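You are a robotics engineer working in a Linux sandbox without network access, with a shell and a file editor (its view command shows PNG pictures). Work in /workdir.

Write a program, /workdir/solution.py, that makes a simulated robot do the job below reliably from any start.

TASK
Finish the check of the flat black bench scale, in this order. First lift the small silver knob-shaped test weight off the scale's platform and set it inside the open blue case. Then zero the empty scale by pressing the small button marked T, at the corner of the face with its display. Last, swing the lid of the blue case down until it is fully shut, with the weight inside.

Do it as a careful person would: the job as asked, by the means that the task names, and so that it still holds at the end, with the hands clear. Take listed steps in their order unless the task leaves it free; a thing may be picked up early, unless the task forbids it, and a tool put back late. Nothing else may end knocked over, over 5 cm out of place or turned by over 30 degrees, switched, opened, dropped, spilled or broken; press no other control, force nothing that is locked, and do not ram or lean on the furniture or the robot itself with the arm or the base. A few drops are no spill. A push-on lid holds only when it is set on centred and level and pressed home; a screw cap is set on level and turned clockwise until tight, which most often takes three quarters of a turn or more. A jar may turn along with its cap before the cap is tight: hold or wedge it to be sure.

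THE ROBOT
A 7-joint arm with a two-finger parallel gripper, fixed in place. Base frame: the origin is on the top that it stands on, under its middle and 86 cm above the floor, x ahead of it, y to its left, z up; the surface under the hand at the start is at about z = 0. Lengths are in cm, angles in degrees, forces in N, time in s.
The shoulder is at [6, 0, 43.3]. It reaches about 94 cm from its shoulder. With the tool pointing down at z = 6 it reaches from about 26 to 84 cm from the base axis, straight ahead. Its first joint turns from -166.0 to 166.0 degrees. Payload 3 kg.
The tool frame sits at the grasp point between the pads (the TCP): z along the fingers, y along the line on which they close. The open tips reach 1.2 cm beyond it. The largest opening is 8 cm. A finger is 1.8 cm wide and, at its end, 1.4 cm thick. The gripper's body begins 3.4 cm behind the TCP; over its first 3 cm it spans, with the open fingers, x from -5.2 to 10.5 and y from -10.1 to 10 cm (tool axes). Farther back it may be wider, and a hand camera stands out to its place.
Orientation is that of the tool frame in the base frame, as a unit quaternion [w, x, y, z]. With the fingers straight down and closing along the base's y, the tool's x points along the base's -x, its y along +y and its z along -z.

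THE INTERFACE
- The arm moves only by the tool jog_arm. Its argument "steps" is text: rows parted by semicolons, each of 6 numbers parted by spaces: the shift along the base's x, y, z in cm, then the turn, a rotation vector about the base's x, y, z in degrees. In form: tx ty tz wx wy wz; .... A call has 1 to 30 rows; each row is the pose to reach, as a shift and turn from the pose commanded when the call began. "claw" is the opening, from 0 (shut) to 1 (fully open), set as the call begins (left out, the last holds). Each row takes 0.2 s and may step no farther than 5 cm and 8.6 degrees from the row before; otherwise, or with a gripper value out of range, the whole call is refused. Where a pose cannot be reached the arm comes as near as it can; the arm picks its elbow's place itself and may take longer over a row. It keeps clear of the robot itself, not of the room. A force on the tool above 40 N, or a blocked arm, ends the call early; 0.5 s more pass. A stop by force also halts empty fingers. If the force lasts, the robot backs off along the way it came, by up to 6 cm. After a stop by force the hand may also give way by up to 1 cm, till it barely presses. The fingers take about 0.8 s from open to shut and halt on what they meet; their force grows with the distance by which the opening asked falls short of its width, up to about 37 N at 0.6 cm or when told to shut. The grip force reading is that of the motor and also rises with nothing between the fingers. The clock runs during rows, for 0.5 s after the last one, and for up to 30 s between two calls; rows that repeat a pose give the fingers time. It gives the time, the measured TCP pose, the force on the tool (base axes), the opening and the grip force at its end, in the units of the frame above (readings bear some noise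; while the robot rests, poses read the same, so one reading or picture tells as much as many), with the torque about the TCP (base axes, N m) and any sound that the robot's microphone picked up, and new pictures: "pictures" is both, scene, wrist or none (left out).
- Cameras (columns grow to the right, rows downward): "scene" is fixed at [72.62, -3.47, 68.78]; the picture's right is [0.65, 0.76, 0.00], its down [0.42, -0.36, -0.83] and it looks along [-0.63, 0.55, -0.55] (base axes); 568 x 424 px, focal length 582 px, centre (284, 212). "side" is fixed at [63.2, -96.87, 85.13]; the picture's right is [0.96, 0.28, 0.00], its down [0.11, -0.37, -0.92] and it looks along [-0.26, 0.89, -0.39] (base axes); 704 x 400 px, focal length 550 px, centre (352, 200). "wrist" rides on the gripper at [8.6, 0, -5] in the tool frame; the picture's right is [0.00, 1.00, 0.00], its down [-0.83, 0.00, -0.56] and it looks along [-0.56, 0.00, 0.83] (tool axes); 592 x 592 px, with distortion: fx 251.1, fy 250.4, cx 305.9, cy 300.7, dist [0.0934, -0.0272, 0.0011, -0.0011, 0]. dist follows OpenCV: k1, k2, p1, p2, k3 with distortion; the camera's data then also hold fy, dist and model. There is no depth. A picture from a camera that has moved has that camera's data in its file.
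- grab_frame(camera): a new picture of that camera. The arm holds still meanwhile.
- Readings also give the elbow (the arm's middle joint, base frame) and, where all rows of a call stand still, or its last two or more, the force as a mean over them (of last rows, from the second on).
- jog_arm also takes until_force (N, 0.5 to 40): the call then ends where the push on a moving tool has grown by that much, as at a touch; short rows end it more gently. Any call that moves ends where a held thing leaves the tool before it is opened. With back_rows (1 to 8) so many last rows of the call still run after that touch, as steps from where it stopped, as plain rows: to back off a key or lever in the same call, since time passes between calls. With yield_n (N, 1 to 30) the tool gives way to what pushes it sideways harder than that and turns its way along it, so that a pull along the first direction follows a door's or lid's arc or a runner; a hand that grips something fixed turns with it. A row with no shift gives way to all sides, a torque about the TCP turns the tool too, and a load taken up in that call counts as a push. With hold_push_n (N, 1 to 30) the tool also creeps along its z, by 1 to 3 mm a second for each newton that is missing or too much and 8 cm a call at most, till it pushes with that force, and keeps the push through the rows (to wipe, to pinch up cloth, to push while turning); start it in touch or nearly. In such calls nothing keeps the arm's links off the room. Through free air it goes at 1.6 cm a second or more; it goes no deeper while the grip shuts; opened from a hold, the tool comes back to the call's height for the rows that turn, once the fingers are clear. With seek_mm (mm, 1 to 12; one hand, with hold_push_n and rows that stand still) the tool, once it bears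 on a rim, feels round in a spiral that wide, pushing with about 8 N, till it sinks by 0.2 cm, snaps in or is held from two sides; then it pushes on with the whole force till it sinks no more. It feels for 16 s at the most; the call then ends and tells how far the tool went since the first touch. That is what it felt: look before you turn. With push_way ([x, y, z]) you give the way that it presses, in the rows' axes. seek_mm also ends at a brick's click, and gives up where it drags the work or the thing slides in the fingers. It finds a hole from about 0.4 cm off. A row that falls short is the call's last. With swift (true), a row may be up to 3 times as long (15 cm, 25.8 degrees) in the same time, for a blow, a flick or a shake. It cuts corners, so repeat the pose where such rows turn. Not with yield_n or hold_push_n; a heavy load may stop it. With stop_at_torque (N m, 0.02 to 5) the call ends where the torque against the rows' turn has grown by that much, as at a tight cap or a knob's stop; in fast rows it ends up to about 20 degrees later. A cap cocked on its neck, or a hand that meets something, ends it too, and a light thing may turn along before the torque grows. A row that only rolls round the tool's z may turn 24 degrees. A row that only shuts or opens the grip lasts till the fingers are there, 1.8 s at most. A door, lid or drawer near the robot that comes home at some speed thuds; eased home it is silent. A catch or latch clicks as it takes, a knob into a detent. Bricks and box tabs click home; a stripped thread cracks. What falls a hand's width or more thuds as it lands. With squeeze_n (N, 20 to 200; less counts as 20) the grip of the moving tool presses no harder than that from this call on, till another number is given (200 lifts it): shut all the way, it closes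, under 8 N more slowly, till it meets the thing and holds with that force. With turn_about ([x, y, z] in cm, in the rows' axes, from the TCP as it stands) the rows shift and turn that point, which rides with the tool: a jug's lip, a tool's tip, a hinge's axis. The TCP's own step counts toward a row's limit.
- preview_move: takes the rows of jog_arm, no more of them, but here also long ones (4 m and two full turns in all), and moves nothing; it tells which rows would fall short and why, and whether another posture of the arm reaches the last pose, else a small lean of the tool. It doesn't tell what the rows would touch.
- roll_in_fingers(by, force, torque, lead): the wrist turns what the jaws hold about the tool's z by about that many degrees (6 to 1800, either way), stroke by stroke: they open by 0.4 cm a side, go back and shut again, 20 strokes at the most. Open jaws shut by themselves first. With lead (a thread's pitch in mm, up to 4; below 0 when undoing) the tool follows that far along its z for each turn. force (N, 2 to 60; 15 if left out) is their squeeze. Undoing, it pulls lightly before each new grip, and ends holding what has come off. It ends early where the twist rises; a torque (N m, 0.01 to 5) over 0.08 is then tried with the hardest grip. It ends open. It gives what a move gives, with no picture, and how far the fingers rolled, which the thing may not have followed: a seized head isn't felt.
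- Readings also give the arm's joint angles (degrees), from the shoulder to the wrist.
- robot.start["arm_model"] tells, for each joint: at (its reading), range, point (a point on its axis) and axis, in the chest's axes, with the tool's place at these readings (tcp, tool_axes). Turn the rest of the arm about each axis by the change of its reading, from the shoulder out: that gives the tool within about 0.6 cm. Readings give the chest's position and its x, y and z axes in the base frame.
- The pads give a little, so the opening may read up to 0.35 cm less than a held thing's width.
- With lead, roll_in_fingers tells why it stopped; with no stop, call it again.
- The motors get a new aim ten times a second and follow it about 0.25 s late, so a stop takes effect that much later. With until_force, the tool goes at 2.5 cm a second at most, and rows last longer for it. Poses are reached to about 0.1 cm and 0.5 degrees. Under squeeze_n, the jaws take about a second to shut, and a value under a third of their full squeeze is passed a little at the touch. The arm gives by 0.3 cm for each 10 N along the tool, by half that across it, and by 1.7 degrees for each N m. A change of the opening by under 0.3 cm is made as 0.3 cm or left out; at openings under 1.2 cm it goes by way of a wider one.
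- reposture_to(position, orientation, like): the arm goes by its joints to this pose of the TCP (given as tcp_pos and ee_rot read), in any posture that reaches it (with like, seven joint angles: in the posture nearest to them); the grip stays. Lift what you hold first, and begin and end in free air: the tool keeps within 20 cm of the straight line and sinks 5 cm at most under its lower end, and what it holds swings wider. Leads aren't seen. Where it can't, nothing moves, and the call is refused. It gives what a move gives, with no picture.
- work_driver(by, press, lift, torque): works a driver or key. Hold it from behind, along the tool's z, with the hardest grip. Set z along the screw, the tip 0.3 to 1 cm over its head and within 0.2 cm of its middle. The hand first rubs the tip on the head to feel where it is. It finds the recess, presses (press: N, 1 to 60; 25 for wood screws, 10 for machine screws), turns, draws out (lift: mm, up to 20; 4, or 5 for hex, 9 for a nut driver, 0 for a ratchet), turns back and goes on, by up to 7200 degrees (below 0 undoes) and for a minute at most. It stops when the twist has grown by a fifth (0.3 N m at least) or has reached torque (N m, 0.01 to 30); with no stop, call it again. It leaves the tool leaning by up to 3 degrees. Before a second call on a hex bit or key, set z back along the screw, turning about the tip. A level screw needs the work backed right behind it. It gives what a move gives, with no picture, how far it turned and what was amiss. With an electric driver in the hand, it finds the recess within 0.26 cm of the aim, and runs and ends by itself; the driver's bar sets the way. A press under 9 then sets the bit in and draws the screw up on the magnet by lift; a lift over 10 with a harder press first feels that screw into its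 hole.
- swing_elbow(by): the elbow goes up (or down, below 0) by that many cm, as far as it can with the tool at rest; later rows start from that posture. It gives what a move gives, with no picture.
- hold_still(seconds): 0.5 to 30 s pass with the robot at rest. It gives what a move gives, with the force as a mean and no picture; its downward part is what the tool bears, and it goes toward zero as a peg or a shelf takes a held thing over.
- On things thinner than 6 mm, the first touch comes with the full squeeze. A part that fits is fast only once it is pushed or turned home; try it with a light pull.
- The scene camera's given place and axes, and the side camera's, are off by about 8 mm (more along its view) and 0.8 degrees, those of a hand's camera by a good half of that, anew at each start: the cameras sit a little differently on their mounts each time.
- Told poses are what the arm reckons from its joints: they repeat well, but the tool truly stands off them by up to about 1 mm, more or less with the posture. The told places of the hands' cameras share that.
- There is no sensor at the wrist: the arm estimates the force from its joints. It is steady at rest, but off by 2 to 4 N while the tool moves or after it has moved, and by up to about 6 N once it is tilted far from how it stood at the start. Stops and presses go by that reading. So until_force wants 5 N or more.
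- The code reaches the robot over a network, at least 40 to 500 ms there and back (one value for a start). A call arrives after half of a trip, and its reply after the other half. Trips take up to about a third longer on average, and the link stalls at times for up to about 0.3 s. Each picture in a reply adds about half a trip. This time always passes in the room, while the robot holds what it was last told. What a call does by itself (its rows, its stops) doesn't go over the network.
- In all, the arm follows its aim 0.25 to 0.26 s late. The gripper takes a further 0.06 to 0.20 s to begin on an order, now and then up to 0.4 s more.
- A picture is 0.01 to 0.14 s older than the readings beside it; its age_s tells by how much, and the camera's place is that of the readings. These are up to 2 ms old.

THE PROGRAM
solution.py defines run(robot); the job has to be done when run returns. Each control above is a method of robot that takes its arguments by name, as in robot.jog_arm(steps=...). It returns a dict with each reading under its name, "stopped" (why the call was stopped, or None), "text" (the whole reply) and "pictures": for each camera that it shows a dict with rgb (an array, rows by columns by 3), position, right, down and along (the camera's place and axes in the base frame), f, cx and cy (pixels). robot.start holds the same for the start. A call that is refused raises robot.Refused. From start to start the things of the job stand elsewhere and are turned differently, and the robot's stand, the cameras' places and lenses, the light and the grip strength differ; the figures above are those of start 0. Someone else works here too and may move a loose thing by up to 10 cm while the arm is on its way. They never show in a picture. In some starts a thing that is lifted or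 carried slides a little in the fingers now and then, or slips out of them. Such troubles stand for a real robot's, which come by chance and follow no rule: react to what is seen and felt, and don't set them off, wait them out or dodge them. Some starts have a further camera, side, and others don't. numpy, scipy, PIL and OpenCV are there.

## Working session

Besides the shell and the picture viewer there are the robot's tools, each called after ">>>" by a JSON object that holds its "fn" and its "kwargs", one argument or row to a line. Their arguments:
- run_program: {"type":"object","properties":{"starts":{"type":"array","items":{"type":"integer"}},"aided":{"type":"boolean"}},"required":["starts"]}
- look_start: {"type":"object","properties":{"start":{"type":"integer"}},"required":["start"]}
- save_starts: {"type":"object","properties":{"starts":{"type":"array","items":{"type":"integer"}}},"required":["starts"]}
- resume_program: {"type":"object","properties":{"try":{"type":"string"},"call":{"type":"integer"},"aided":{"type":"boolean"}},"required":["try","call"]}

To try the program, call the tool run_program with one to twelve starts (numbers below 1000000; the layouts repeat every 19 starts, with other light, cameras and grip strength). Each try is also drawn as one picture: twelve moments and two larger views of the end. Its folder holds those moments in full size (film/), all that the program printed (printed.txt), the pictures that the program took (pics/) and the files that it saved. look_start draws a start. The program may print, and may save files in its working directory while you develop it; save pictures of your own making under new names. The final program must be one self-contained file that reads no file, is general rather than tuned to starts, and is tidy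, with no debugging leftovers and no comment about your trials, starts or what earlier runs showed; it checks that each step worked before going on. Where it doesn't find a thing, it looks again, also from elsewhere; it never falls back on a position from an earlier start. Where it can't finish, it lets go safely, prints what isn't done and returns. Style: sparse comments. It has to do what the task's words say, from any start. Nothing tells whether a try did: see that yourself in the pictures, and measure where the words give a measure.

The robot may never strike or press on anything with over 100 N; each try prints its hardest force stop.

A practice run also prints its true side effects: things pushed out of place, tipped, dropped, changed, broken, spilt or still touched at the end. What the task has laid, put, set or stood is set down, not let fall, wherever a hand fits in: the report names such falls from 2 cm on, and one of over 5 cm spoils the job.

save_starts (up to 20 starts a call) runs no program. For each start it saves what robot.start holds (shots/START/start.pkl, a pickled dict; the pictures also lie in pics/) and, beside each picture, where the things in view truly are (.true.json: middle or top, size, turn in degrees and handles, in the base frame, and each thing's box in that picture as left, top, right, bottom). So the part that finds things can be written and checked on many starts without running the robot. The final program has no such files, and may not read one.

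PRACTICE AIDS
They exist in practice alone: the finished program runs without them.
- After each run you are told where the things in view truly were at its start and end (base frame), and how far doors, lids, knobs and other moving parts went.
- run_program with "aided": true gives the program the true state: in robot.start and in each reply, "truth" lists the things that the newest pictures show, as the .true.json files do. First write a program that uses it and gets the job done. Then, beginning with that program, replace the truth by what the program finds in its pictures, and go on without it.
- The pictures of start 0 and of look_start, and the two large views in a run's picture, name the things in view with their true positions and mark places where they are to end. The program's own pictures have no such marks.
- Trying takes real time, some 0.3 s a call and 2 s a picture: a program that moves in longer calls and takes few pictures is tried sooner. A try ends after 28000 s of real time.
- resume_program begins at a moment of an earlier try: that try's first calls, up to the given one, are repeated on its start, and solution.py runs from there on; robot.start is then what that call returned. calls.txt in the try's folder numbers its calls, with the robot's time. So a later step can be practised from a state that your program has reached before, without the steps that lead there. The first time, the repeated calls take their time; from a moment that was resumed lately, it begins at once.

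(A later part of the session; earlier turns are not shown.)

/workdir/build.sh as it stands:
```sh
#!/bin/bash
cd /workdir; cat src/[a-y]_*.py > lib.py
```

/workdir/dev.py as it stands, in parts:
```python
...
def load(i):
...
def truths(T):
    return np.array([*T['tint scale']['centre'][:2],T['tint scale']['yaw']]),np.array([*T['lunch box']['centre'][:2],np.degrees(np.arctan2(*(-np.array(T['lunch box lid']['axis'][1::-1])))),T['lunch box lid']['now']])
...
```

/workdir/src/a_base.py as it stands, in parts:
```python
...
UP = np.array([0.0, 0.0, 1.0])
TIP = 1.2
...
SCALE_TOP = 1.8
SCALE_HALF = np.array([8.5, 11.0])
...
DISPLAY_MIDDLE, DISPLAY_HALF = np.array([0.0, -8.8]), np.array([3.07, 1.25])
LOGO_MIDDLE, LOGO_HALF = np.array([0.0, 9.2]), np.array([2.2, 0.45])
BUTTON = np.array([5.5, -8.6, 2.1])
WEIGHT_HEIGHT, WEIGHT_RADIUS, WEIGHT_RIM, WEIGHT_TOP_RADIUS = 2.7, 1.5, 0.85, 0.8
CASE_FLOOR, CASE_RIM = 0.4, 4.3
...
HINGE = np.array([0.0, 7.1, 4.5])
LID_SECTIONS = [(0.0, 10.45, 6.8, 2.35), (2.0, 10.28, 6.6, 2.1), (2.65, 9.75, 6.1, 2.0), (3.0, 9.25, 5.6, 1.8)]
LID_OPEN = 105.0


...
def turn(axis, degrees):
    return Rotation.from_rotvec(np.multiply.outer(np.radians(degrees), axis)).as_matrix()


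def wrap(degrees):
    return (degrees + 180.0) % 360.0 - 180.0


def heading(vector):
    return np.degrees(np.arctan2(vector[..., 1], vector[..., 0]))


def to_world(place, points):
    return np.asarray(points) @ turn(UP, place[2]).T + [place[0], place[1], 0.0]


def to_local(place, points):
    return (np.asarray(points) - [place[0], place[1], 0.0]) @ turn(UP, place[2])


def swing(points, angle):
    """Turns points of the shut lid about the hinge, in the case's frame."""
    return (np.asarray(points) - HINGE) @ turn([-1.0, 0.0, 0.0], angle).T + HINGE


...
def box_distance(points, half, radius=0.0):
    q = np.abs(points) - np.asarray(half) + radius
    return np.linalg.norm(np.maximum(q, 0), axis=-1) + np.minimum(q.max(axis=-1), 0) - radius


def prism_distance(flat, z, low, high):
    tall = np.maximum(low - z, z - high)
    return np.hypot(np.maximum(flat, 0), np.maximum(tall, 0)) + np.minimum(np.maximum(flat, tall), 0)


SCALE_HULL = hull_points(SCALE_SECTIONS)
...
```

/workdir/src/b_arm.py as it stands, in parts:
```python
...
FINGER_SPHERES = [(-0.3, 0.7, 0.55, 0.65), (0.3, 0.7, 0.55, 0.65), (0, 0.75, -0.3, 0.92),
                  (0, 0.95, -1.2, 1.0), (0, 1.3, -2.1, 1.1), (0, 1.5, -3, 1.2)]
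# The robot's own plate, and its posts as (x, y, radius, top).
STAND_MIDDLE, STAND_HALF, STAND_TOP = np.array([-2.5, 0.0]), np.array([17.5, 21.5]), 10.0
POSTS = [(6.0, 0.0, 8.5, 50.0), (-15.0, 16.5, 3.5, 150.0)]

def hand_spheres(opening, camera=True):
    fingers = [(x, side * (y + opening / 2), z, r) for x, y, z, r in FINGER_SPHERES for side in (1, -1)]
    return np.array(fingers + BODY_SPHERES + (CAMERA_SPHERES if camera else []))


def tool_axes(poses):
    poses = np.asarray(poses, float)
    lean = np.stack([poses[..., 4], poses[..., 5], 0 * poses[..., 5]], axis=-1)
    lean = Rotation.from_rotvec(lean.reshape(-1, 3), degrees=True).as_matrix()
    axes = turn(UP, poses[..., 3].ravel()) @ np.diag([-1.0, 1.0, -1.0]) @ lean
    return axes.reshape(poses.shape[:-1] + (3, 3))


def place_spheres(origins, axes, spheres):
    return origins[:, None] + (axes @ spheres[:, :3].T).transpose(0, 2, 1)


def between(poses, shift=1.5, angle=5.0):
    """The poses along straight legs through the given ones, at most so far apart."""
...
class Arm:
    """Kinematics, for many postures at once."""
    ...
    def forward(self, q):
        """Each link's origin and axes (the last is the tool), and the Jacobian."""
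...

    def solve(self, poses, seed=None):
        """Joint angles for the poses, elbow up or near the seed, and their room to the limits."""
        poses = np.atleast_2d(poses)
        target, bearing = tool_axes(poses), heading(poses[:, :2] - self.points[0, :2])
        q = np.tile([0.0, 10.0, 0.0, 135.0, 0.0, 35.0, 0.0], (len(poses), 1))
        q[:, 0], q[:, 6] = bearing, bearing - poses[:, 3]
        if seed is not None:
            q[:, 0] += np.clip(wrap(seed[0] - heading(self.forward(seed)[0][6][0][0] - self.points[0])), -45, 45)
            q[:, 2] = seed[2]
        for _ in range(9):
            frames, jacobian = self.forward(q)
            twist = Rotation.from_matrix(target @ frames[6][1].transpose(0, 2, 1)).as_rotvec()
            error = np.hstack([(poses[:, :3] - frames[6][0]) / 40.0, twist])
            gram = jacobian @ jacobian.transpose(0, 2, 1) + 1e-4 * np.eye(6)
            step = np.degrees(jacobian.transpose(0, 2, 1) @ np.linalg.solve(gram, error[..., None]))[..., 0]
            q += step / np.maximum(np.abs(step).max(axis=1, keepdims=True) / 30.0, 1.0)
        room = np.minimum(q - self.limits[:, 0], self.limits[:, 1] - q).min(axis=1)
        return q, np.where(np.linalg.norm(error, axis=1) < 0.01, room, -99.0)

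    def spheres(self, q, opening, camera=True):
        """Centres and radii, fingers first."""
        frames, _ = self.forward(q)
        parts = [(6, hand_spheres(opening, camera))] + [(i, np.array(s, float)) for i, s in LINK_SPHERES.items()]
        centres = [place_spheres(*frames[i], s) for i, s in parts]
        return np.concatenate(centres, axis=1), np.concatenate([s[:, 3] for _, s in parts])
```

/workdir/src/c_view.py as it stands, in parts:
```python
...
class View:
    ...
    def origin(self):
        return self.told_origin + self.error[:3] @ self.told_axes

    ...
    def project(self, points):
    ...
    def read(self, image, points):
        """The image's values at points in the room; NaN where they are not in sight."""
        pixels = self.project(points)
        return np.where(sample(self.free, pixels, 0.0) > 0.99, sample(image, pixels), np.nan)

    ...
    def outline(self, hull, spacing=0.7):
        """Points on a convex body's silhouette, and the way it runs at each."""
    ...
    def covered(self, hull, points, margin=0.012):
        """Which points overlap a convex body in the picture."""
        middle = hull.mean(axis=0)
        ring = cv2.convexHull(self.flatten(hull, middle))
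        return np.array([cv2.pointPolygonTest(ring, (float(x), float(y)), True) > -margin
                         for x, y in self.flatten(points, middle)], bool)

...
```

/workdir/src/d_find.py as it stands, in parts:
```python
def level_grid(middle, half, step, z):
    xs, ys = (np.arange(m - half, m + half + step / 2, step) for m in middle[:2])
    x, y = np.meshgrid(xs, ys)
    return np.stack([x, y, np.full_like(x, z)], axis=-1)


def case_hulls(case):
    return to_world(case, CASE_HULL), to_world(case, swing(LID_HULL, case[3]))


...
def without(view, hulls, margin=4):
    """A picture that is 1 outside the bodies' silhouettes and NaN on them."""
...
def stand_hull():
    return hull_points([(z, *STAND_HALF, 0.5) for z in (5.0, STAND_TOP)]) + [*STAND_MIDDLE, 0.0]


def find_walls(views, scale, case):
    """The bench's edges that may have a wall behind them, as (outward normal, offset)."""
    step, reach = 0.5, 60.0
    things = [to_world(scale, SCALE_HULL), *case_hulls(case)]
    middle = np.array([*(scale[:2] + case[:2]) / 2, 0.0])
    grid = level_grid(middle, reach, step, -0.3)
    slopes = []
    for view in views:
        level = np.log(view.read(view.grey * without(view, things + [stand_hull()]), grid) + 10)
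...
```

View /workdir/v/o.png

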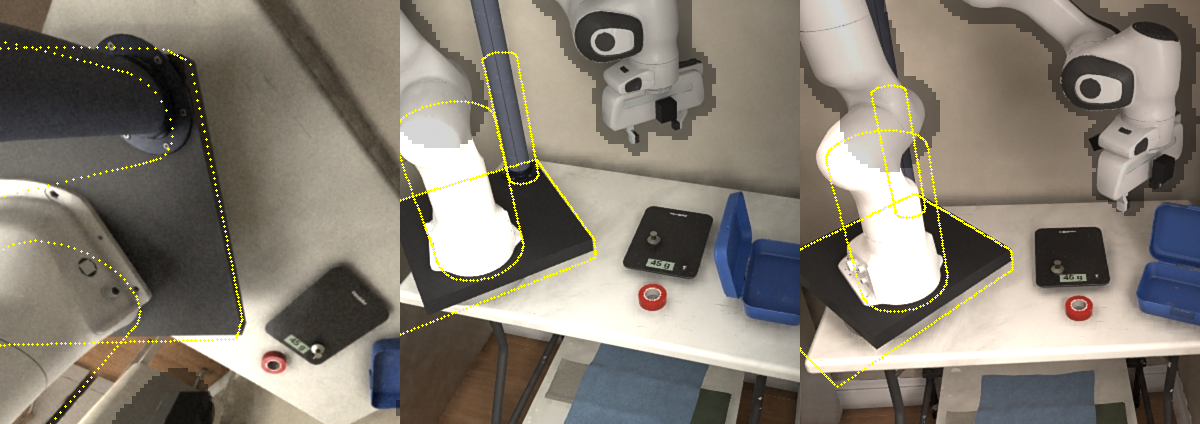

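```bash
cd /workdir; python3 - <<'E'
import re
s=open('src/b_arm.py').read()
s=s.replace("np.array([-2.5, 0.0]), np.array([17.5, 21.5])","np.array([-2.4, 4.2]), np.array([17.0, 17.3])").replace("(-15.0, 16.5, 3.5, 150.0)","(-15.5, 17.0, 3.5, 150.0)")
a=s.index("    def solve(");b=s.index("    def spheres(")
s=s[:a]+'''    def solve(self, poses, seed=None, rounds=9):
        """Joint angles for the poses, elbow up or near the seed, and their room to the limits."""
        poses = np.atleast_2d(poses)
        q = np.tile([0.0, 10.0, 0.0, 135.0, 0.0, 35.0, 0.0] if seed is None else seed, (len(poses), 1))
        if seed is None:
            q[:, 0] = self.bearing(poses)
            q[:, 6] = q[:, 0] - poses[:, 3]
        target = tool_axes(poses)
        for _ in range(rounds):
            frames, jacobian = self.forward(q)
            twist = Rotation.from_matrix(target @ frames[6][1].transpose(0, 2, 1)).as_rotvec()
            error = np.hstack([(poses[:, :3] - frames[6][0]) / 40.0, twist])
            gram = jacobian @ jacobian.transpose(0, 2, 1) + 1e-4 * np.eye(6)
            step = np.degrees(jacobian.transpose(0, 2, 1) @ np.linalg.solve(gram, error[..., None]))[..., 0]
            q += step / np.maximum(np.abs(step).max(axis=1, keepdims=True) / 20.0, 1.0)
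        room = np.minimum(q - self.limits[:, 0], self.limits[:, 1] - q).min(axis=1)
        return q, np.where(np.linalg.norm(error, axis=1) < 0.02, room, -99.0)

    def bearing(self, points):
        return heading(np.asarray(points)[..., :2] - self.points[0, :2])

'''+s[b:]
s=s.replace('''def place_spheres(''','''def pose_of(position, axes, near_yaw):
    lean = Rotation.align_vectors(axes[:, 2], -UP)[0]
    upright = lean.inv().as_matrix() @ axes
    yaw = near_yaw + wrap(heading(-upright[:, 0]) - near_yaw)
    return np.array([*position, yaw, *(lean.as_rotvec(degrees=True) @ upright)[:2]])


def place_spheres(''')
open('src/b_arm.py','w').write(s)

s=open('src/d_find.py').read()
a=s.index("def find_walls(")
s=s[:a]+'''def find_bench(views, things):
    """The bench's edges round the things, as (outward normal, offset, whether a wall may stand there)."""
    step, reach = 0.5, 60.0
    middles = np.array([hull.mean(axis=0) * [1, 1, 0] for hull in things])
    middle = (middles.min(axis=0) + middles.max(axis=0)) / 2
    grid = level_grid(middle, reach, step, -0.3)
    slopes = []
    for view in views:
        level = np.log(view.read(view.grey * without(view, [*things, stand_hull()]), grid) + 10)
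        gy, gx = np.gradient(level, step)
        seen = np.isfinite(gx + gy)
        slopes.append(np.column_stack([grid[seen][:, :2] - middle[:2], gx[seen], gy[seen]]))
    x, y, gx, gy = np.vstack(slopes).T
    count = int(2 * reach / step)

    def side(angle):
        c, s = np.cos(np.radians(angle)), np.sin(np.radians(angle))
        out = x * c + y * s
        near = (np.abs(y * c - x * s) < 32) & (out > max(((middles - middle) @ [c, s, 0]).max() - 4.0, 4.0))
        fall = -(gx[near] * c + gy[near] * s) - np.abs(gy[near] * c - gx[near] * s)
        bins = np.minimum((out[near] / step + 0.5).astype(int), count)
        score = np.bincount(bins, np.clip(fall, 0, 0.1), count + 1) / (np.bincount(bins, None, count + 1) + 60)
        score = ndimage.gaussian_filter1d(score, 0.8)
        score -= ndimage.median_filter(score, 21)
        first = np.flatnonzero((score >= 0.6 * score.max()) & (score == ndimage.maximum_filter1d(score, 5)))[0]
        return score.max(), first * step

    def best_of(angles):
        return max(angles, key=lambda a: sum(side(a + k)[0] for k in (0, 90, 180, 270)))

    angle = best_of(best_of(np.arange(0.0, 90.0, 2.0)) + np.arange(-1.5, 1.6, 0.5))
    edges = []
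    for k in (0, 90, 180, 270):
        normal = turn(UP, angle + k)[:, 0]
        if normal @ middle > -0.7 * np.linalg.norm(middle):
            strength, offset = side(angle + k)
            offset = offset + middle @ normal if strength > 0.008 else (np.vstack(things) @ normal).max() + 5.0
            edges.append((normal, offset, all(view.origin @ normal < offset + 15 for view in views)))
    return edges


def smooth_mean(values, kernel):
    """The mean of the known values under a kernel, and the share that was known."""
    layers = np.dstack([np.nan_to_num(values), np.isfinite(values)]).astype(np.float32)
    total, share = cv2.split(cv2.filter2D(layers, -1, kernel.astype(np.float32) / kernel.sum(),
                                          borderType=cv2.BORDER_CONSTANT))
    return total / np.maximum(share, 0.01), share


def weight_on_scale(views, scale):
    """The foot of a bright disc on the bare part of the platform."""
    step = 0.1
    grid = to_world(scale, level_grid([0.0, 0.0], 13.0, step, SCALE_TOP + WEIGHT_RIM))
    radius = np.linalg.norm(level_grid([0.0, 0.0], 2.4, step, 0.0), axis=-1)
    total, weight = 0.0, 0.15
    for view in views:
        stretch = (SCALE_TOP - view.origin[2]) / (SCALE_TOP + WEIGHT_RIM - view.origin[2])
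        behind = to_local(scale, view.origin + (grid - view.origin) * stretch)[..., :2]
        marks = np.minimum.reduce([-box_distance(behind, SCALE_HALF, 2.0),
                                   box_distance(behind - DISPLAY_MIDDLE, DISPLAY_HALF),
                                   box_distance(behind - LOGO_MIDDLE, LOGO_HALF),
                                   box_distance(behind - BUTTON[:2], [0.5, 0.5])])
        level = np.where(marks > 0.35, np.log(view.read(view.grey, grid) + 10), np.nan)
        disc, on_disc = smooth_mean(level, radius < 1.4)
        ring, on_ring = smooth_mean(level, (radius > 1.7) & (radius < 2.4))
        trust = np.clip(2 * on_disc - 0.4, 0, 1) * np.clip(3 * on_ring, 0, 1)
        total, weight = total + trust * (disc - ring), weight + trust
    score = total / weight
    at = np.unravel_index(score.argmax(), score.shape)
    debug('weight on scale', score[at])
    return np.array([*grid[at][:2], SCALE_TOP]) if score[at] > 0.25 else None


def circle(middle, radius, count=40):
    t = np.linspace(0, 2 * np.pi, count, endpoint=False)
    return middle + radius * np.column_stack([np.cos(t), np.sin(t), 0 * t])


def fit_weight(views, foot):
    """Fits the rims of the standing weight's head and top. Gives its foot and the share that matches."""
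    foot = np.array(foot, float)
    for reach in (0.6, 0.3, 0.15):
        rows, misses, count = [], [], 1
        for view in views:
            head = circle(foot + WEIGHT_RIM * UP, WEIGHT_RADIUS)
            top = circle(foot + WEIGHT_HEIGHT * UP, WEIGHT_TOP_RADIUS)
            stem = np.vstack([top, circle(foot + 1.1 * UP, 0.6)])
            size = view.focal[0] / np.linalg.norm(view.origin - foot)
            for rim in (head, top):
                points, ways = view.outline(rim, 0.2)
                keep = ~view.covered(stem, points) if rim is head else ~view.covered(head, points)
                points, ways = points[keep], ways[keep]
                normals, found, in_sight, good = view.edges(view.grey, points, ways, max(reach * size, 1.5), 4.0)
                pixels = view.project(points)
                slope = [((view.project(points + 0.1 * axis) - pixels) * normals).sum(axis=1) / 0.1 for axis in np.eye(3)[:2]]
                rows.append(np.column_stack(slope)[good])
                misses.append(((found - pixels) * normals).sum(axis=1)[good])
                count += in_sight.sum()
        rows, misses = np.vstack(rows), np.concatenate(misses)
        if len(rows) < 8:
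            return foot, 0.0
        fit = least_squares(lambda d: np.r_[rows @ d - misses, d], np.zeros(2), loss="cauchy", f_scale=1.0)
        foot[:2] += fit.x
    return foot, np.count_nonzero(np.abs(fit.fun[:-2]) < 1.5) / count

'''
open('src/d_find.py','w').write(s)
E
cat > src/e_plan.py <<'E'

def shortfall(value, wanted):
    return np.maximum(wanted - value, 0.0)


def raised(pose, by):
    return np.asarray(pose) + np.multiply.outer(by, [0.0, 0.0, 1.0, 0.0, 0.0, 0.0])


def at_height(pose, z):
    return raised(pose, z - np.asarray(pose)[..., 2])


class Planner:
    """Chooses poses and ways that keep the arm off the things and the walls."""

    def __init__(self, arm):
        self.arm = arm
        self.scale = self.case = None
        self.edges = []

    def things(self):
        hulls = [] if self.scale is None else [to_world(self.scale, SCALE_HULL)]
        return hulls + ([] if self.case is None else list(case_hulls(self.case)))

    def distances(self, points, lid=None):
        z = points[..., 2]
        found = [z, prism_distance(box_distance(points[..., :2] - STAND_MIDDLE, STAND_HALF), z, 0.0, STAND_TOP)]
        found += [prism_distance(np.hypot(points[..., 0] - x, points[..., 1] - y) - r, z, 0.0, top)
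                  for x, y, r, top in POSTS]
        if self.scale is not None:
            flat = box_distance(to_local(self.scale, points)[..., :2], SCALE_HALF, 2.0)
            found.append(prism_distance(flat, z, 0.0, SCALE_TOP))
        if self.case is not None:
            local = to_local(self.case, points)
            flat = box_distance(local[..., :2], [10.5, 6.9], 2.3)
            found.append(prism_distance(np.abs(flat + 0.3) - 0.4, z, 0.0, CASE_RIM + 0.1))
            local = swing(local, -(self.case[3] if lid is None else lid)) - HINGE * UP
            flat = box_distance(local[..., :2], [9.4, 5.7], 1.2)
            shell = np.maximum(prism_distance(flat, local[..., 2], -1.0, 1.9) - 1.1, -local[..., 2])
            found += [shell, box_distance(local - [0.0, -7.0, 0.65], [3.1, 0.45, 0.5])]
        return np.minimum.reduce(found)

    def wall_gap(self, centres, radii):
        """A wall stands beyond the bench's edge and beyond all that is on the bench; how far is not known."""
        gap = np.full(len(centres), 50.0)
        for normal, offset, walled in self.edges:
            if walled:
                limit = max([offset + 1.0] + [(hull @ normal).max() for hull in self.things()])
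                gap = np.minimum(gap, (limit - centres @ normal - radii).min(axis=1))
        return gap

    def risk(self, centres, radii, lid=None, touching=False):
        """0 where all is well clear, about HIT where something would be touched."""
        fingers = 2 * len(FINGER_SPHERES)
        moving = len(radii) if len(radii) < len(hand_spheres(0)) + 12 else None
        keep = np.ones(len(radii), bool)
        keep[:fingers] = not touching
        if moving is None:
            keep[len(hand_spheres(0)):len(hand_spheres(0)) + 4] = False
        gap = (self.distances(centres[:, keep], lid) - radii[keep]).min(axis=1)
        wall = self.wall_gap(centres, radii)
        self.last = gap, wall
        return 2.0 * shortfall(gap, 2.2) ** 2 + 30.0 * shortfall(gap, 0.5) + 0.5 * shortfall(wall, 1.5) ** 2

    def cost(self, poses, opening, lid=None, touching=False, seed=None):
        q, room = self.arm.solve(poses, seed)
        return self.risk(*self.arm.spheres(q, opening), lid, touching) + 0.4 * shortfall(room, 6.0) ** 2 + 100.0 * (room < 1)

    def yaws(self, poses):
        """The poses with their yaws brought into the wrist's range."""
        poses = np.array(poses, float).reshape(-1, 6)
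        middle = self.arm.bearing(poses) - self.arm.limits[6].mean()
        poses[:, 3] = middle + wrap(poses[:, 3] - middle)
        return poses

    def from_above(self, poses, opening, heights=(0.0, 3.0, 6.0, 10.0, 14.0)):
        """The cost of coming straight down to each pose, with the fingers free to touch at the end."""
        return np.max([self.cost(raised(poses, h), opening, touching=h < 4) for h in heights], axis=0)

    def reaches(self, point, leans):
        poses = self.yaws([[*point, yaw, *lean] for yaw in np.arange(0.0, 360.0, 15.0) for lean in leans])
        return poses, 0.012 * np.abs(poses[:, 3] - self.arm.bearing(poses)) + 0.08 * np.linalg.norm(poses[:, 4:], axis=1)

    def set_down(self, pitches, grip):
        """For each pitch of the tool, the best pose to set the weight down in, and its cost."""
        options = np.array(list(itertools.product((-5.5, -3, 0, 3, 5.5), (-2.6, -1.3, 0, 1.3, 2.6), range(0, 360, 12), pitches)))
        points = to_world(self.case, np.column_stack([options[:, :2], np.full(len(options), CASE_FLOOR + grip)]))
        poses = self.yaws(np.column_stack([points, self.case[2] + 90 + options[:, 2], 0 * options[:, 3], options[:, 3]]))
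        cost = (options[:, 0] / 6) ** 2 + (options[:, 1] / 2.5) ** 2 + 0.08 * np.abs(options[:, 3])
        spheres = hand_spheres(RELEASE)
        centres = place_spheres(poses[:, :3], tool_axes(poses), spheres)
        cost += 4.0 * shortfall((self.distances(centres[:, :2 * len(FINGER_SPHERES)] + UP) - 1.0).min(axis=1), 1.0)
        rough = cost + self.risk(centres, spheres[:, 3], touching=True)
        best = {}
        for pitch in pitches:
            some = np.argsort(np.where(options[:, 3] == pitch, rough, np.inf))[:150]
            total = cost[some] + self.from_above(poses[some], RELEASE)
            best[pitch] = poses[some[total.argmin()]], total.min()
        return best

    def pick_and_set(self, point, grip, yaws=None):
        """The poses in which to take the weight and to set it down; both lean alike."""
        places = self.set_down((0.0, -8.0, 8.0, 15.0), grip)
        poses, cost = self.reaches(point, [(0.0, pitch) for pitch in places])
        if yaws is not None:
            poses = self.yaws([[*point, yaw, 0.0, pitch] for yaw in yaws for pitch in places])
            cost = np.zeros(len(poses))
        cost += self.from_above(poses, PICK_OPENING)
        cost += [places[p[5]][1] + 0.01 * abs(p[3] - places[p[5]][0][3]) for p in poses]
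        pick = poses[cost.argmin()]
        debug('pick', pick, 'place', places[pick[5]], cost.min())
        return pick, places[pick[5]][0], cost.min()

    def press(self, point):
        """A pose in which the lowest part of the shut fingertips meets the point."""
        poses, cost = self.reaches(point, [(0, 0), (0, 8), (0, -8), (0, 16), (0, -16), (0, 24), (0, -24)])
        lowest = np.column_stack([0.6 * np.sign(poses[:, 5]) * -1, 0 * cost, TIP + 0 * cost])
        poses[:, :3] -= (tool_axes(poses) @ lowest[..., None])[..., 0]
        cost += self.from_above(poses, 0.0)
        debug('press', poses[cost.argmin()], cost.min())
        return poses[cost.argmin()], cost.min()

    def lid_edge(self, along, angle):
        """The axis of the rounded edge between the lid's top and its front."""
        local = np.multiply.outer(along, [1.0, 0.0, 0.0]) + [0.0, -5.6, HINGE[2] + 1.9]
        return to_world(self.case, swing(local, angle))

    def hook(self):
        """A pose with the shut fingertips behind the lid's top edge, the edge's point there, and the cost."""
        options = [(along, yaw, lean, way) for along in (-7.0, -3.5, 0.0, 3.5, 7.0) for yaw in range(0, 360, 15)
                   for lean, way in [(0, 0)] + list(itertools.product((12, 24, 34, 44), (-50, -25, 0, 25, 50)))]
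        along, yaw, lean, way = np.array(options).T
        skew = np.radians(way - yaw)
        poses = np.column_stack([self.lid_edge(along, self.case[3]), self.case[2] + 90 + yaw,
                                 lean * np.sin(skew), -lean * np.cos(skew)])
        axes, hinge = tool_axes(poses), turn(UP, self.case[2])[:, 0]
        inward = axes[..., 2] - np.outer(axes[..., 2] @ hinge, hinge)
        inward /= np.linalg.norm(inward, axis=1, keepdims=True)
        behind = np.cross(hinge, inward)
        spheres = hand_spheres(0.0)
        offsets = place_spheres(0 * inward, axes, spheres)
        tips, radii = offsets[:, :8], spheres[:8, 3]
        front = ((tips @ behind[..., None])[..., 0] - radii).min(axis=1)
        lead = offsets[np.arange(len(poses)), ((offsets[:, :4] @ behind[..., None])[..., 0]).argmin(axis=1)]
        poses[:, :3] += behind * (1.1 + HOOK_GAP - front)[:, None] + inward * (HOOK_DEPTH - (lead * inward).sum(axis=1))[:, None]
        poses[:, :3] -= np.outer(lead @ hinge, hinge)
        poses = self.yaws(poses)
        cost = 0.04 * lean + (lean / 30) ** 4 + 0.01 * np.abs(way) + (along / 7) ** 2
        rough = cost + self.risk(poses[:, None, :3] + offsets, spheres[:, 3], touching=True)
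        some = np.argsort(rough)[:400]
        poses, along, edge = poses[some], along[some], self.lid_edge(along[some], self.case[3])
        risks = [self.cost(self.drawn_back(poses, 5.0), 0.0)]
        for angle in np.linspace(self.case[3], LID_TIPS, 4):
            swept = poses + np.pad(self.lid_edge(along, angle) - edge, ((0, 0), (0, 3)))
            risks.append(self.cost(swept, 0.0, lid=angle, touching=True))
        cost = cost[some] + np.max(risks, axis=0)
        debug('hook', options[some[cost.argmin()]], poses[cost.argmin()], cost.min())
        return poses[cost.argmin()], along[cost.argmin()], cost.min()

    @staticmethod
    def drawn_back(poses, by):
        return poses - by * np.concatenate([tool_axes(poses)[..., 2], 0 * poses[..., :3]], axis=-1)

    def home(self, z=SURVEY_HEIGHT):
        """A pose over the things that are known, on the robot's side of the case."""
        places = [place[:2] for place in (self.scale, self.case) if place is not None]
        middle = np.mean(places, axis=0)
        if self.scale is None:
            middle -= 14.0 * middle / np.linalg.norm(middle)
        elif self.case is not None:
            middle = 0.6 * self.scale[:2] + 0.4 * self.case[:2]
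        return np.array([*middle, z, self.arm.bearing(middle), 0.0, 0.0])

    def way_cost(self, way, opening):
        poses = between(way, 2.5, 10.0)
        cost = self.cost(poses, opening)
        return cost.max() + cost.mean() + 0.03 * len(poses)

    def route(self, start, goal, opening):
        """A way for a hand in free air: straight, or up and over, or by the middle of the bench."""
        ways = [[start, goal]]
        for z in (16.0, CLEAR_HEIGHT, SURVEY_HEIGHT + 2):
            up, over = at_height(start, max(start[2], z)), at_height(goal, max(goal[2], z))
            ways += [[start, up, over, goal]]
            for pose in (up, over):
                ways += [[start, up, np.r_[self.home(max(z, pose[2]))[:3], pose[3:]], over, goal]]
            ways += [[start, up, np.r_[self.home(z)[:3], start[3], 0, 0], np.r_[self.home(z)[:3], goal[3], 0, 0], over, goal]]
        costs = [self.way_cost(way, opening) for way in ways]
        debug('route', np.argmin(costs), min(costs))
        return ways[np.argmin(costs)]

    def carry_route(self, start, goal):
        """A level way round the lid, so that the weight stays low, unless going over it is much safer."""
        spheres = np.vstack([hand_spheres(1.5), [0.0, 0.0, 1.8, 1.0]])

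        def toll(poses):
            cost = 1.0 + self.risk(place_spheres(poses[:, :3], tool_axes(poses), spheres), spheres[:, 3])
            cost += 5.0 * (np.abs(self.arm.bearing(poses) - poses[:, 3] - self.arm.limits[6].mean()) > 158)
            return cost + sum(0.5 * shortfall(offset - poses[:, :3] @ normal, 7.0) for normal, offset, _ in self.edges)

        def price(way):
            poses = between(way, 1.0, 5.0)
            return (toll(poses[1:]) * np.linalg.norm(np.diff(poses, axis=0) * [1, 1, 1, 0.1, 0, 0], axis=1)).sum()

        ends = np.array([start, goal])[:, [0, 1, 3]]
        steps, margin = np.array([2.0, 2.0, 15.0]), np.array([22.0, 22.0, 95.0])
        ticks = [np.arange(*span) for span in zip(ends.min(axis=0) - margin, ends.max(axis=0) + margin, steps)]
        nodes = np.stack(np.meshgrid(*ticks, indexing="ij"), axis=-1)
        index = np.arange(nodes.size // 3).reshape(nodes.shape[:3])
        poses = np.tile(start, (index.size, 1))
        poses[:, [0, 1, 3]] = nodes.reshape(-1, 3)
        tolls, links = toll(poses), []
        for move in itertools.product((-1, 0, 1), repeat=3):
            if move > (0, 0, 0):
                a, b = (index[tuple(slice(max(s * m, 0), n + min(s * m, 0)) for m, n in zip(move, index.shape))].ravel()
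                        for s in (1, -1))
                links.append(((tolls[a] + tolls[b]) * np.linalg.norm(move * steps * [1, 1, 0.1]), a, b))
        lengths, a, b = (np.concatenate(column) for column in zip(*links))
        first, node = (np.linalg.norm((nodes.reshape(-1, 3) - end) / steps, axis=1).argmin() for end in ends)
        _, previous = dijkstra(sparse.coo_matrix((lengths, (a, b)), (index.size,) * 2), directed=False, indices=first,
                               return_predecessors=True)
        chain = [goal]
        while node != first:
            node = previous[node]
            chain.insert(0, poses[node])
        chain[:1] = [start] if len(chain) > 1 else [start, goal]
        low, i = [start], 0
        while i < len(chain) - 1:
            i = next(j for j in range(len(chain) - 1, i, -1)
                     if j == i + 1 or price([chain[i], chain[j]]) < 1.03 * price(chain[i:j + 1]))
            low.append(chain[i])
        high = self.route(start, goal, 1.5)
        debug('carry', len(low), self.way_cost(low, 1.5), self.way_cost(high, 1.5))
        return low if self.way_cost(low, 1.5) < self.way_cost(high, 1.5) + 6.0 else high

    def joint_route(self, start, goal):
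        """Postures from start to goal along which the tool stays near its straight line and clear of the room."""
        count = int(np.abs(goal - start)[:6].max() / 18.0)
        line = np.linspace(start, goal, count + 2)
        if count < 2:
            return line[-1:]
        ends = self.arm.forward(line[[0, -1]])[0][6][0]

        def strain(inner):
            q = np.vstack([start, inner.reshape(-1, 7), goal])
            position, axes = self.arm.forward(q)[0][6]
            centres, radii = self.arm.spheres(q, 8.0)
            return np.concatenate([np.diff(q, axis=0).ravel() / 10, np.diff(position, axis=0).ravel() / 2,
                                   (position - np.linspace(*ends, len(q))).ravel() / 6, 4 * (axes[..., 2] + UP).ravel(),
                                   np.sqrt(self.risk(centres, radii + 3.0))])

        low, high = (np.tile(bound, count) for bound in (self.arm.limits + [4.0, -4.0]).T)
        inner = least_squares(strain, np.clip(line[1:-1].ravel(), low + 0.1, high - 0.1), bounds=(low, high), max_nfev=40).x
        return np.vstack([inner.reshape(-1, 7), goal])

E
python3 - <<'E'
s=open('/workdir/src/a_base.py').read()
s=s.replace("LID_OPEN = 105.0\n","""LID_OPEN, LID_TIPS = 105.0, 52.0

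GRIP_HEIGHT = 2.6
PICK_OPENING, RELEASE = 6.0, 3.6
CARRY_CLEARANCE = 1.4
CLEAR_HEIGHT, SURVEY_HEIGHT = 24.0, 27.0
HOOK_GAP, HOOK_DEPTH = 0.55, 0.5
HIT = 25.0


def debug(*a):
    pass
""")
open('/workdir/src/a_base.py','w').write(s)
E
./build.sh; cat > t_plan.py <<'E'
from dev import *; import lib as L, time, sys
def tg(P,poses,op,lid=None,touching=True):
    q,room=P.arm.solve(np.atleast_2d(poses)); c,r=P.arm.spheres(q,op); P.risk(c,r,lid,touching); l=L.to_local(P.scale,c)
    return '[gap %.1f wall %.1f room %.0f]'%(P.last[0].min(),min((40.7-l[...,0]-r).min(),(27.3-l[...,1]-r).min()),room.min())
def setup(i):
    s,T=load(i); arm=L.Arm(s); ts,tc=truths(T); P=L.Planner(arm); P.scale,P.case=ts,tc
    R=L.turn(L.UP,ts[2]); c=np.r_[ts[:2],0]
    P.edges=[(R[:,0],R[:,0]@c+35.2,True),(R[:,1],R[:,1]@c+25.1,True),(-R[:,1],-R[:,1]@c+28.5,False)]
    return s,T,P
def plan(P,k,name):
    t=time.time(); tc=P.case.copy()
    pick,place,c=P.pick_and_set(k,L.GRIP_HEIGHT)
    z=L.CASE_RIM+L.CARRY_CLEARANCE+L.GRIP_HEIGHT
    way=P.carry_route(L.at_height(pick,z),L.at_height(place,z))
    pr,c2=P.press(L.to_world(P.scale,L.BUTTON)); h,al,c3=P.hook()
    sw=[tg(P,h+np.r_[P.lid_edge(al,a)-P.lid_edge(al,105),0,0,0],0,a) for a in (105,52)]
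    print(name,'pick p%.0f'%pick[5],tg(P,pick,6),'place',L.to_local(tc,place[:3])[:2],'%.0f'%L.wrap(place[3]-tc[2]-90),tg(P,place,3.6),'%.0f'%c,'carry',len(way),'z%.0f'%max(w[2] for w in way),tg(P,L.between(way),1.5,touching=False),
      '\n     press p%.0f'%pr[5],tg(P,pr,0),'hook',al,'%.0f'%L.wrap(h[3]-tc[2]-90),h[4:].round(),*sw,'%.0f'%c3,'t%.0f'%(time.time()-t))
if __name__=='__main__':
  for i in map(int,sys.argv[1:]):
    s,T,P=setup(i); plan(P,np.r_[T['cabinet knob']['centre'][:2],1.8+L.GRIP_HEIGHT],i)
    if i in(1,7):
        t=time.time(); q0=np.array(s['joint angles']); Q=P.joint_route(q0,P.arm.solve(P.home()+[0,0,0,75,0,0])[0][0]); Q=np.vstack([q0,Q]); D=np.vstack([np.linspace(a,b,4) for a,b in zip(Q,Q[1:])]); c,r=P.arm.spheres(D,8); l=L.to_local(P.scale,c)
        print(np.c_[Q,P.arm.forward(Q)[0][6][0]].round(),(l[...,1]+r).max(),(l[0,:,1]+r).max(),time.time()-t)
E
python3 t_plan.py $(seq 0 18)
```

```text
0 pick p-8 [gap 4.2 wall 10.3 room 24] place [0. 0.] -0 [gap 1.7 wall 5.8 room 42] 3 carry 6 z8 [gap 1.6 wall 5.8 room 26] 
     press p0 [gap 3.8 wall 25.7 room 32] hook 0.0 0 [ 0. -0.] [gap 2.4 wall 8.7 room 55] [gap 2.6 wall 8.6 room 61] 0 t1
1 pick p0 [gap 5.6 wall 10.8 room 23] place [0. 0.] 0 [gap 2.1 wall 14.2 room 49] 0 carry 2 z8 [gap 2.7 wall 10.8 room 19] 
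     press p0 [gap 3.8 wall 24.5 room 30] hook 3.5 0 [  0. -34.] [gap 1.7 wall 4.5 room 28] [gap 2.5 wall 15.9 room 16] 5 t1
[[  21.   96.  123.  145.  -65.  113. -190.   -7.   33.   42.]
 [   5.   82.  117.  146.  -58.  104. -175.   -2.   34.   39.]
 [  -3.   63.  109.  141.  -48.   93. -157.    3.   36.   36.]
 [  -3.   42.   97.  135.  -36.   83. -141.    7.   39.   32.]
 [   8.   20.   78.  131.  -23.   74. -124.   11.   42.   30.]
 [  27.    7.   53.  135.  -13.   60. -108.   16.   43.   28.]
 [  47.    2.   26.  140.   -6.   47.  -91.   20.   43.   28.]
 [  68.    2.    0.  143.    0.   35.  -75.   24.   43.   27.]] 24.173708093610987 24.14942528424551 0.9549350738525391
2 pick p0 [gap 3.3 wall 21.9 room 18] place [-3.  0.] 0 [gap 1.9 wall 6.1 room 48] 1 carry 2 z8 [gap 2.5 wall 6.1 room 14] 
     press p0 [gap 4.7 wall 24.8 room 22] hook 0.0 0 [ 0. -0.] [gap 2.4 wall 4.2 room 62] [gap 2.6 wall 3.9 room 55] 0 t1
3 pick p-8 [gap 2.7 wall 22.1 room 21] place [-3. -0.] -12 [gap 1.7 wall 5.5 room 45] 4 carry 6 z8 [gap 1.4 wall 5.5 room 23] 
     press p-16 [gap 3.1 wall 26.5 room 7] hook 0.0 0 [ 0. -0.] [gap 2.4 wall 16.8 room 43] [gap 2.6 wall 7.4 room 61] 0 t1
4 pick p0 [gap 5.3 wall 17.4 room 39] place [0. 0.] 0 [gap 2.1 wall 5.9 room 32] 1 carry 2 z8 [gap 2.7 wall 5.9 room 32] 
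     press p0 [gap 4.8 wall 25.7 room 32] hook 3.5 0 [ 0. -0.] [gap 2.4 wall 1.4 room 45] [gap 2.6 wall 6.8 room 35] 1 t1
5 pick p-8 [gap 4.0 wall 22.7 room 13] place [0. 0.] -24 [gap 1.9 wall 6.4 room 28] 3 carry 7 z8 [gap 1.7 wall 3.1 room 16] 
     press p-16 [gap 3.3 wall 24.7 room 6] hook 0.0 -15 [ 0. -0.] [gap 2.0 wall 18.7 room 11] [gap 2.2 wall 10.0 room 17] 0 t1
6 pick p8 [gap 5.5 wall 19.1 room 26] place [ 0.  -1.3] 144 [gap 1.5 wall 5.1 room 42] 4 carry 7 z8 [gap 1.1 wall 5.1 room 23] 
     press p0 [gap 2.2 wall 25.7 room 32] hook 0.0 0 [ 0. -0.] [gap 2.4 wall 19.1 room 34] [gap 2.6 wall 7.6 room 41] 0 t1
7 pick p8 [gap 5.5 wall 10.0 room 15] place [0. 0.] 0 [gap 1.8 wall 6.6 room 50] 2 carry 2 z8 [gap 2.7 wall 6.6 room 11] 
     press p0 [gap 4.8 wall 23.7 room 19] hook 7.0 0 [-14. -31.] [gap 2.2 wall 1.6 room 21] [gap 2.5 wall 12.9 room 8] 9 t1
[[ 18. -55.  49. 164.  43.  66.  31.  19.  28.  35.]
 [ 20. -36.  31. 165.  27.  52.  -4.  27.  24.  33.]
 [ 21. -20.  15. 161.  13.  42. -40.  35.  20.  30.]
 [ 24.  -6.   0. 154.   0.  33. -75.  44.  17.  27.]] 25.35729758914266 25.35729758914266 0.12742829322814941
8 pick p0 [gap 5.5 wall 22.6 room 27] place [0. 0.] 0 [gap 2.1 wall 8.4 room 46] 0 carry 2 z8 [gap 2.7 wall 8.4 room 24] 
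     press p0 [gap 4.8 wall 24.5 room 30] hook -3.5 0 [ 0. -0.] [gap 2.4 wall 2.4 room 48] [gap 2.6 wall 9.6 room 63] 1 t1
9 pick p0 [gap 5.6 wall 15.1 room 23] place [0. 0.] 0 [gap 2.1 wall 9.5 room 46] 0 carry 2 z8 [gap 2.7 wall 9.5 room 19] 
     press p0 [gap 4.8 wall 25.7 room 32] hook -3.5 0 [  0. -34.] [gap 1.7 wall -1.2 room 32] [gap 2.5 wall 10.2 room 18] 10 t1
10 pick p0 [gap 5.3 wall 10.7 room 37] place [0. 0.] 0 [gap 2.1 wall 14.6 room 50] 1 carry 2 z8 [gap 2.7 wall 10.7 room 34] 
     press p0 [gap 3.0 wall 24.5 room 30] hook 7.0 15 [ -6. -23.] [gap 2.2 wall 5.7 room 36] [gap 2.7 wall 16.4 room 24] 2 t1
11 pick p8 [gap 5.5 wall 15.5 room 31] place [ 0.  -1.3] -144 [gap 1.5 wall 6.4 room 46] 3 carry 3 z8 [gap 1.6 wall 6.4 room 28] 
     press p-16 [gap 2.2 wall 24.0 room 8] hook 0.0 -0 [ 0. -0.] [gap 2.4 wall 21.1 room 16] [gap 2.6 wall 9.8 room 19] 0 t1
12 pick p0 [gap 5.5 wall 21.9 room 30] place [0. 0.] 0 [gap 2.1 wall 7.8 room 29] 1 carry 2 z8 [gap 2.7 wall 7.8 room 26] 
     press p0 [gap 4.8 wall 25.7 room 32] hook 3.5 0 [ 0. -0.] [gap 2.4 wall 4.8 room 43] [gap 2.6 wall 10.0 room 33] 0 t1
13 pick p0 [gap 5.5 wall 8.6 room 29] place [0. 0.] 0 [gap 2.1 wall 4.1 room 44] 0 carry 2 z8 [gap 2.7 wall 4.1 room 26] 
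     press p0 [gap 4.7 wall 24.8 room 22] hook 3.5 0 [  0. -34.] [gap 1.7 wall -1.0 room 37] [gap 2.5 wall 8.1 room 27] 10 t1
14 pick p-8 [gap 3.9 wall 21.7 room 21] place [-3. -0.] -24 [gap 1.5 wall 5.4 room 41] 4 carry 4 z8 [gap 1.6 wall 5.4 room 25] 
     press p0 [gap 4.8 wall 25.7 room 32] hook 0.0 0 [ 0. -0.] [gap 2.4 wall 7.9 room 53] [gap 2.6 wall 6.4 room 59] 0 t1
15 pick p0 [gap 5.6 wall 22.4 room 27] place [0. 0.] 0 [gap 2.1 wall 4.7 room 45] 0 carry 2 z8 [gap 2.7 wall 4.7 room 24] 
     press p0 [gap 4.8 wall 25.7 room 32] hook -3.5 0 [ 0. -0.] [gap 2.4 wall 3.8 room 55] [gap 2.6 wall 7.5 room 61] 0 t1
16 pick p8 [gap 1.7 wall 15.3 room 39] place [-0.  -1.3] 144 [gap 1.5 wall 5.3 room 44] 4 carry 6 z8 [gap 1.5 wall 5.3 room 36] 
     press p0 [gap 2.0 wall 24.5 room 30] hook 0.0 0 [ 0. -0.] [gap 2.4 wall 19.3 room 30] [gap 2.6 wall 7.8 room 32] 0 t1
17 pick p0 [gap 4.3 wall 23.2 room 17] place [0. 0.] 0 [gap 2.1 wall 6.2 room 48] 1 carry 2 z8 [gap 2.7 wall 6.2 room 13] 
     press p0 [gap 4.2 wall 24.5 room 30] hook -3.5 0 [ 0. -0.] [gap 2.4 wall 3.3 room 60] [gap 2.6 wall 7.6 room 55] 0 t1
18 pick p8 [gap 5.2 wall 17.3 room 27] place [-0.  -1.3] 144 [gap 1.5 wall 4.1 room 41] 3 carry 8 z8 [gap 1.3 wall 4.1 room 23] 
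     press p0 [gap 4.7 wall 24.8 room 22] hook 0.0 0 [ 0. -0.] [gap 2.4 wall 9.1 room 35] [gap 2.6 wall 5.8 room 40] 0 t1
```

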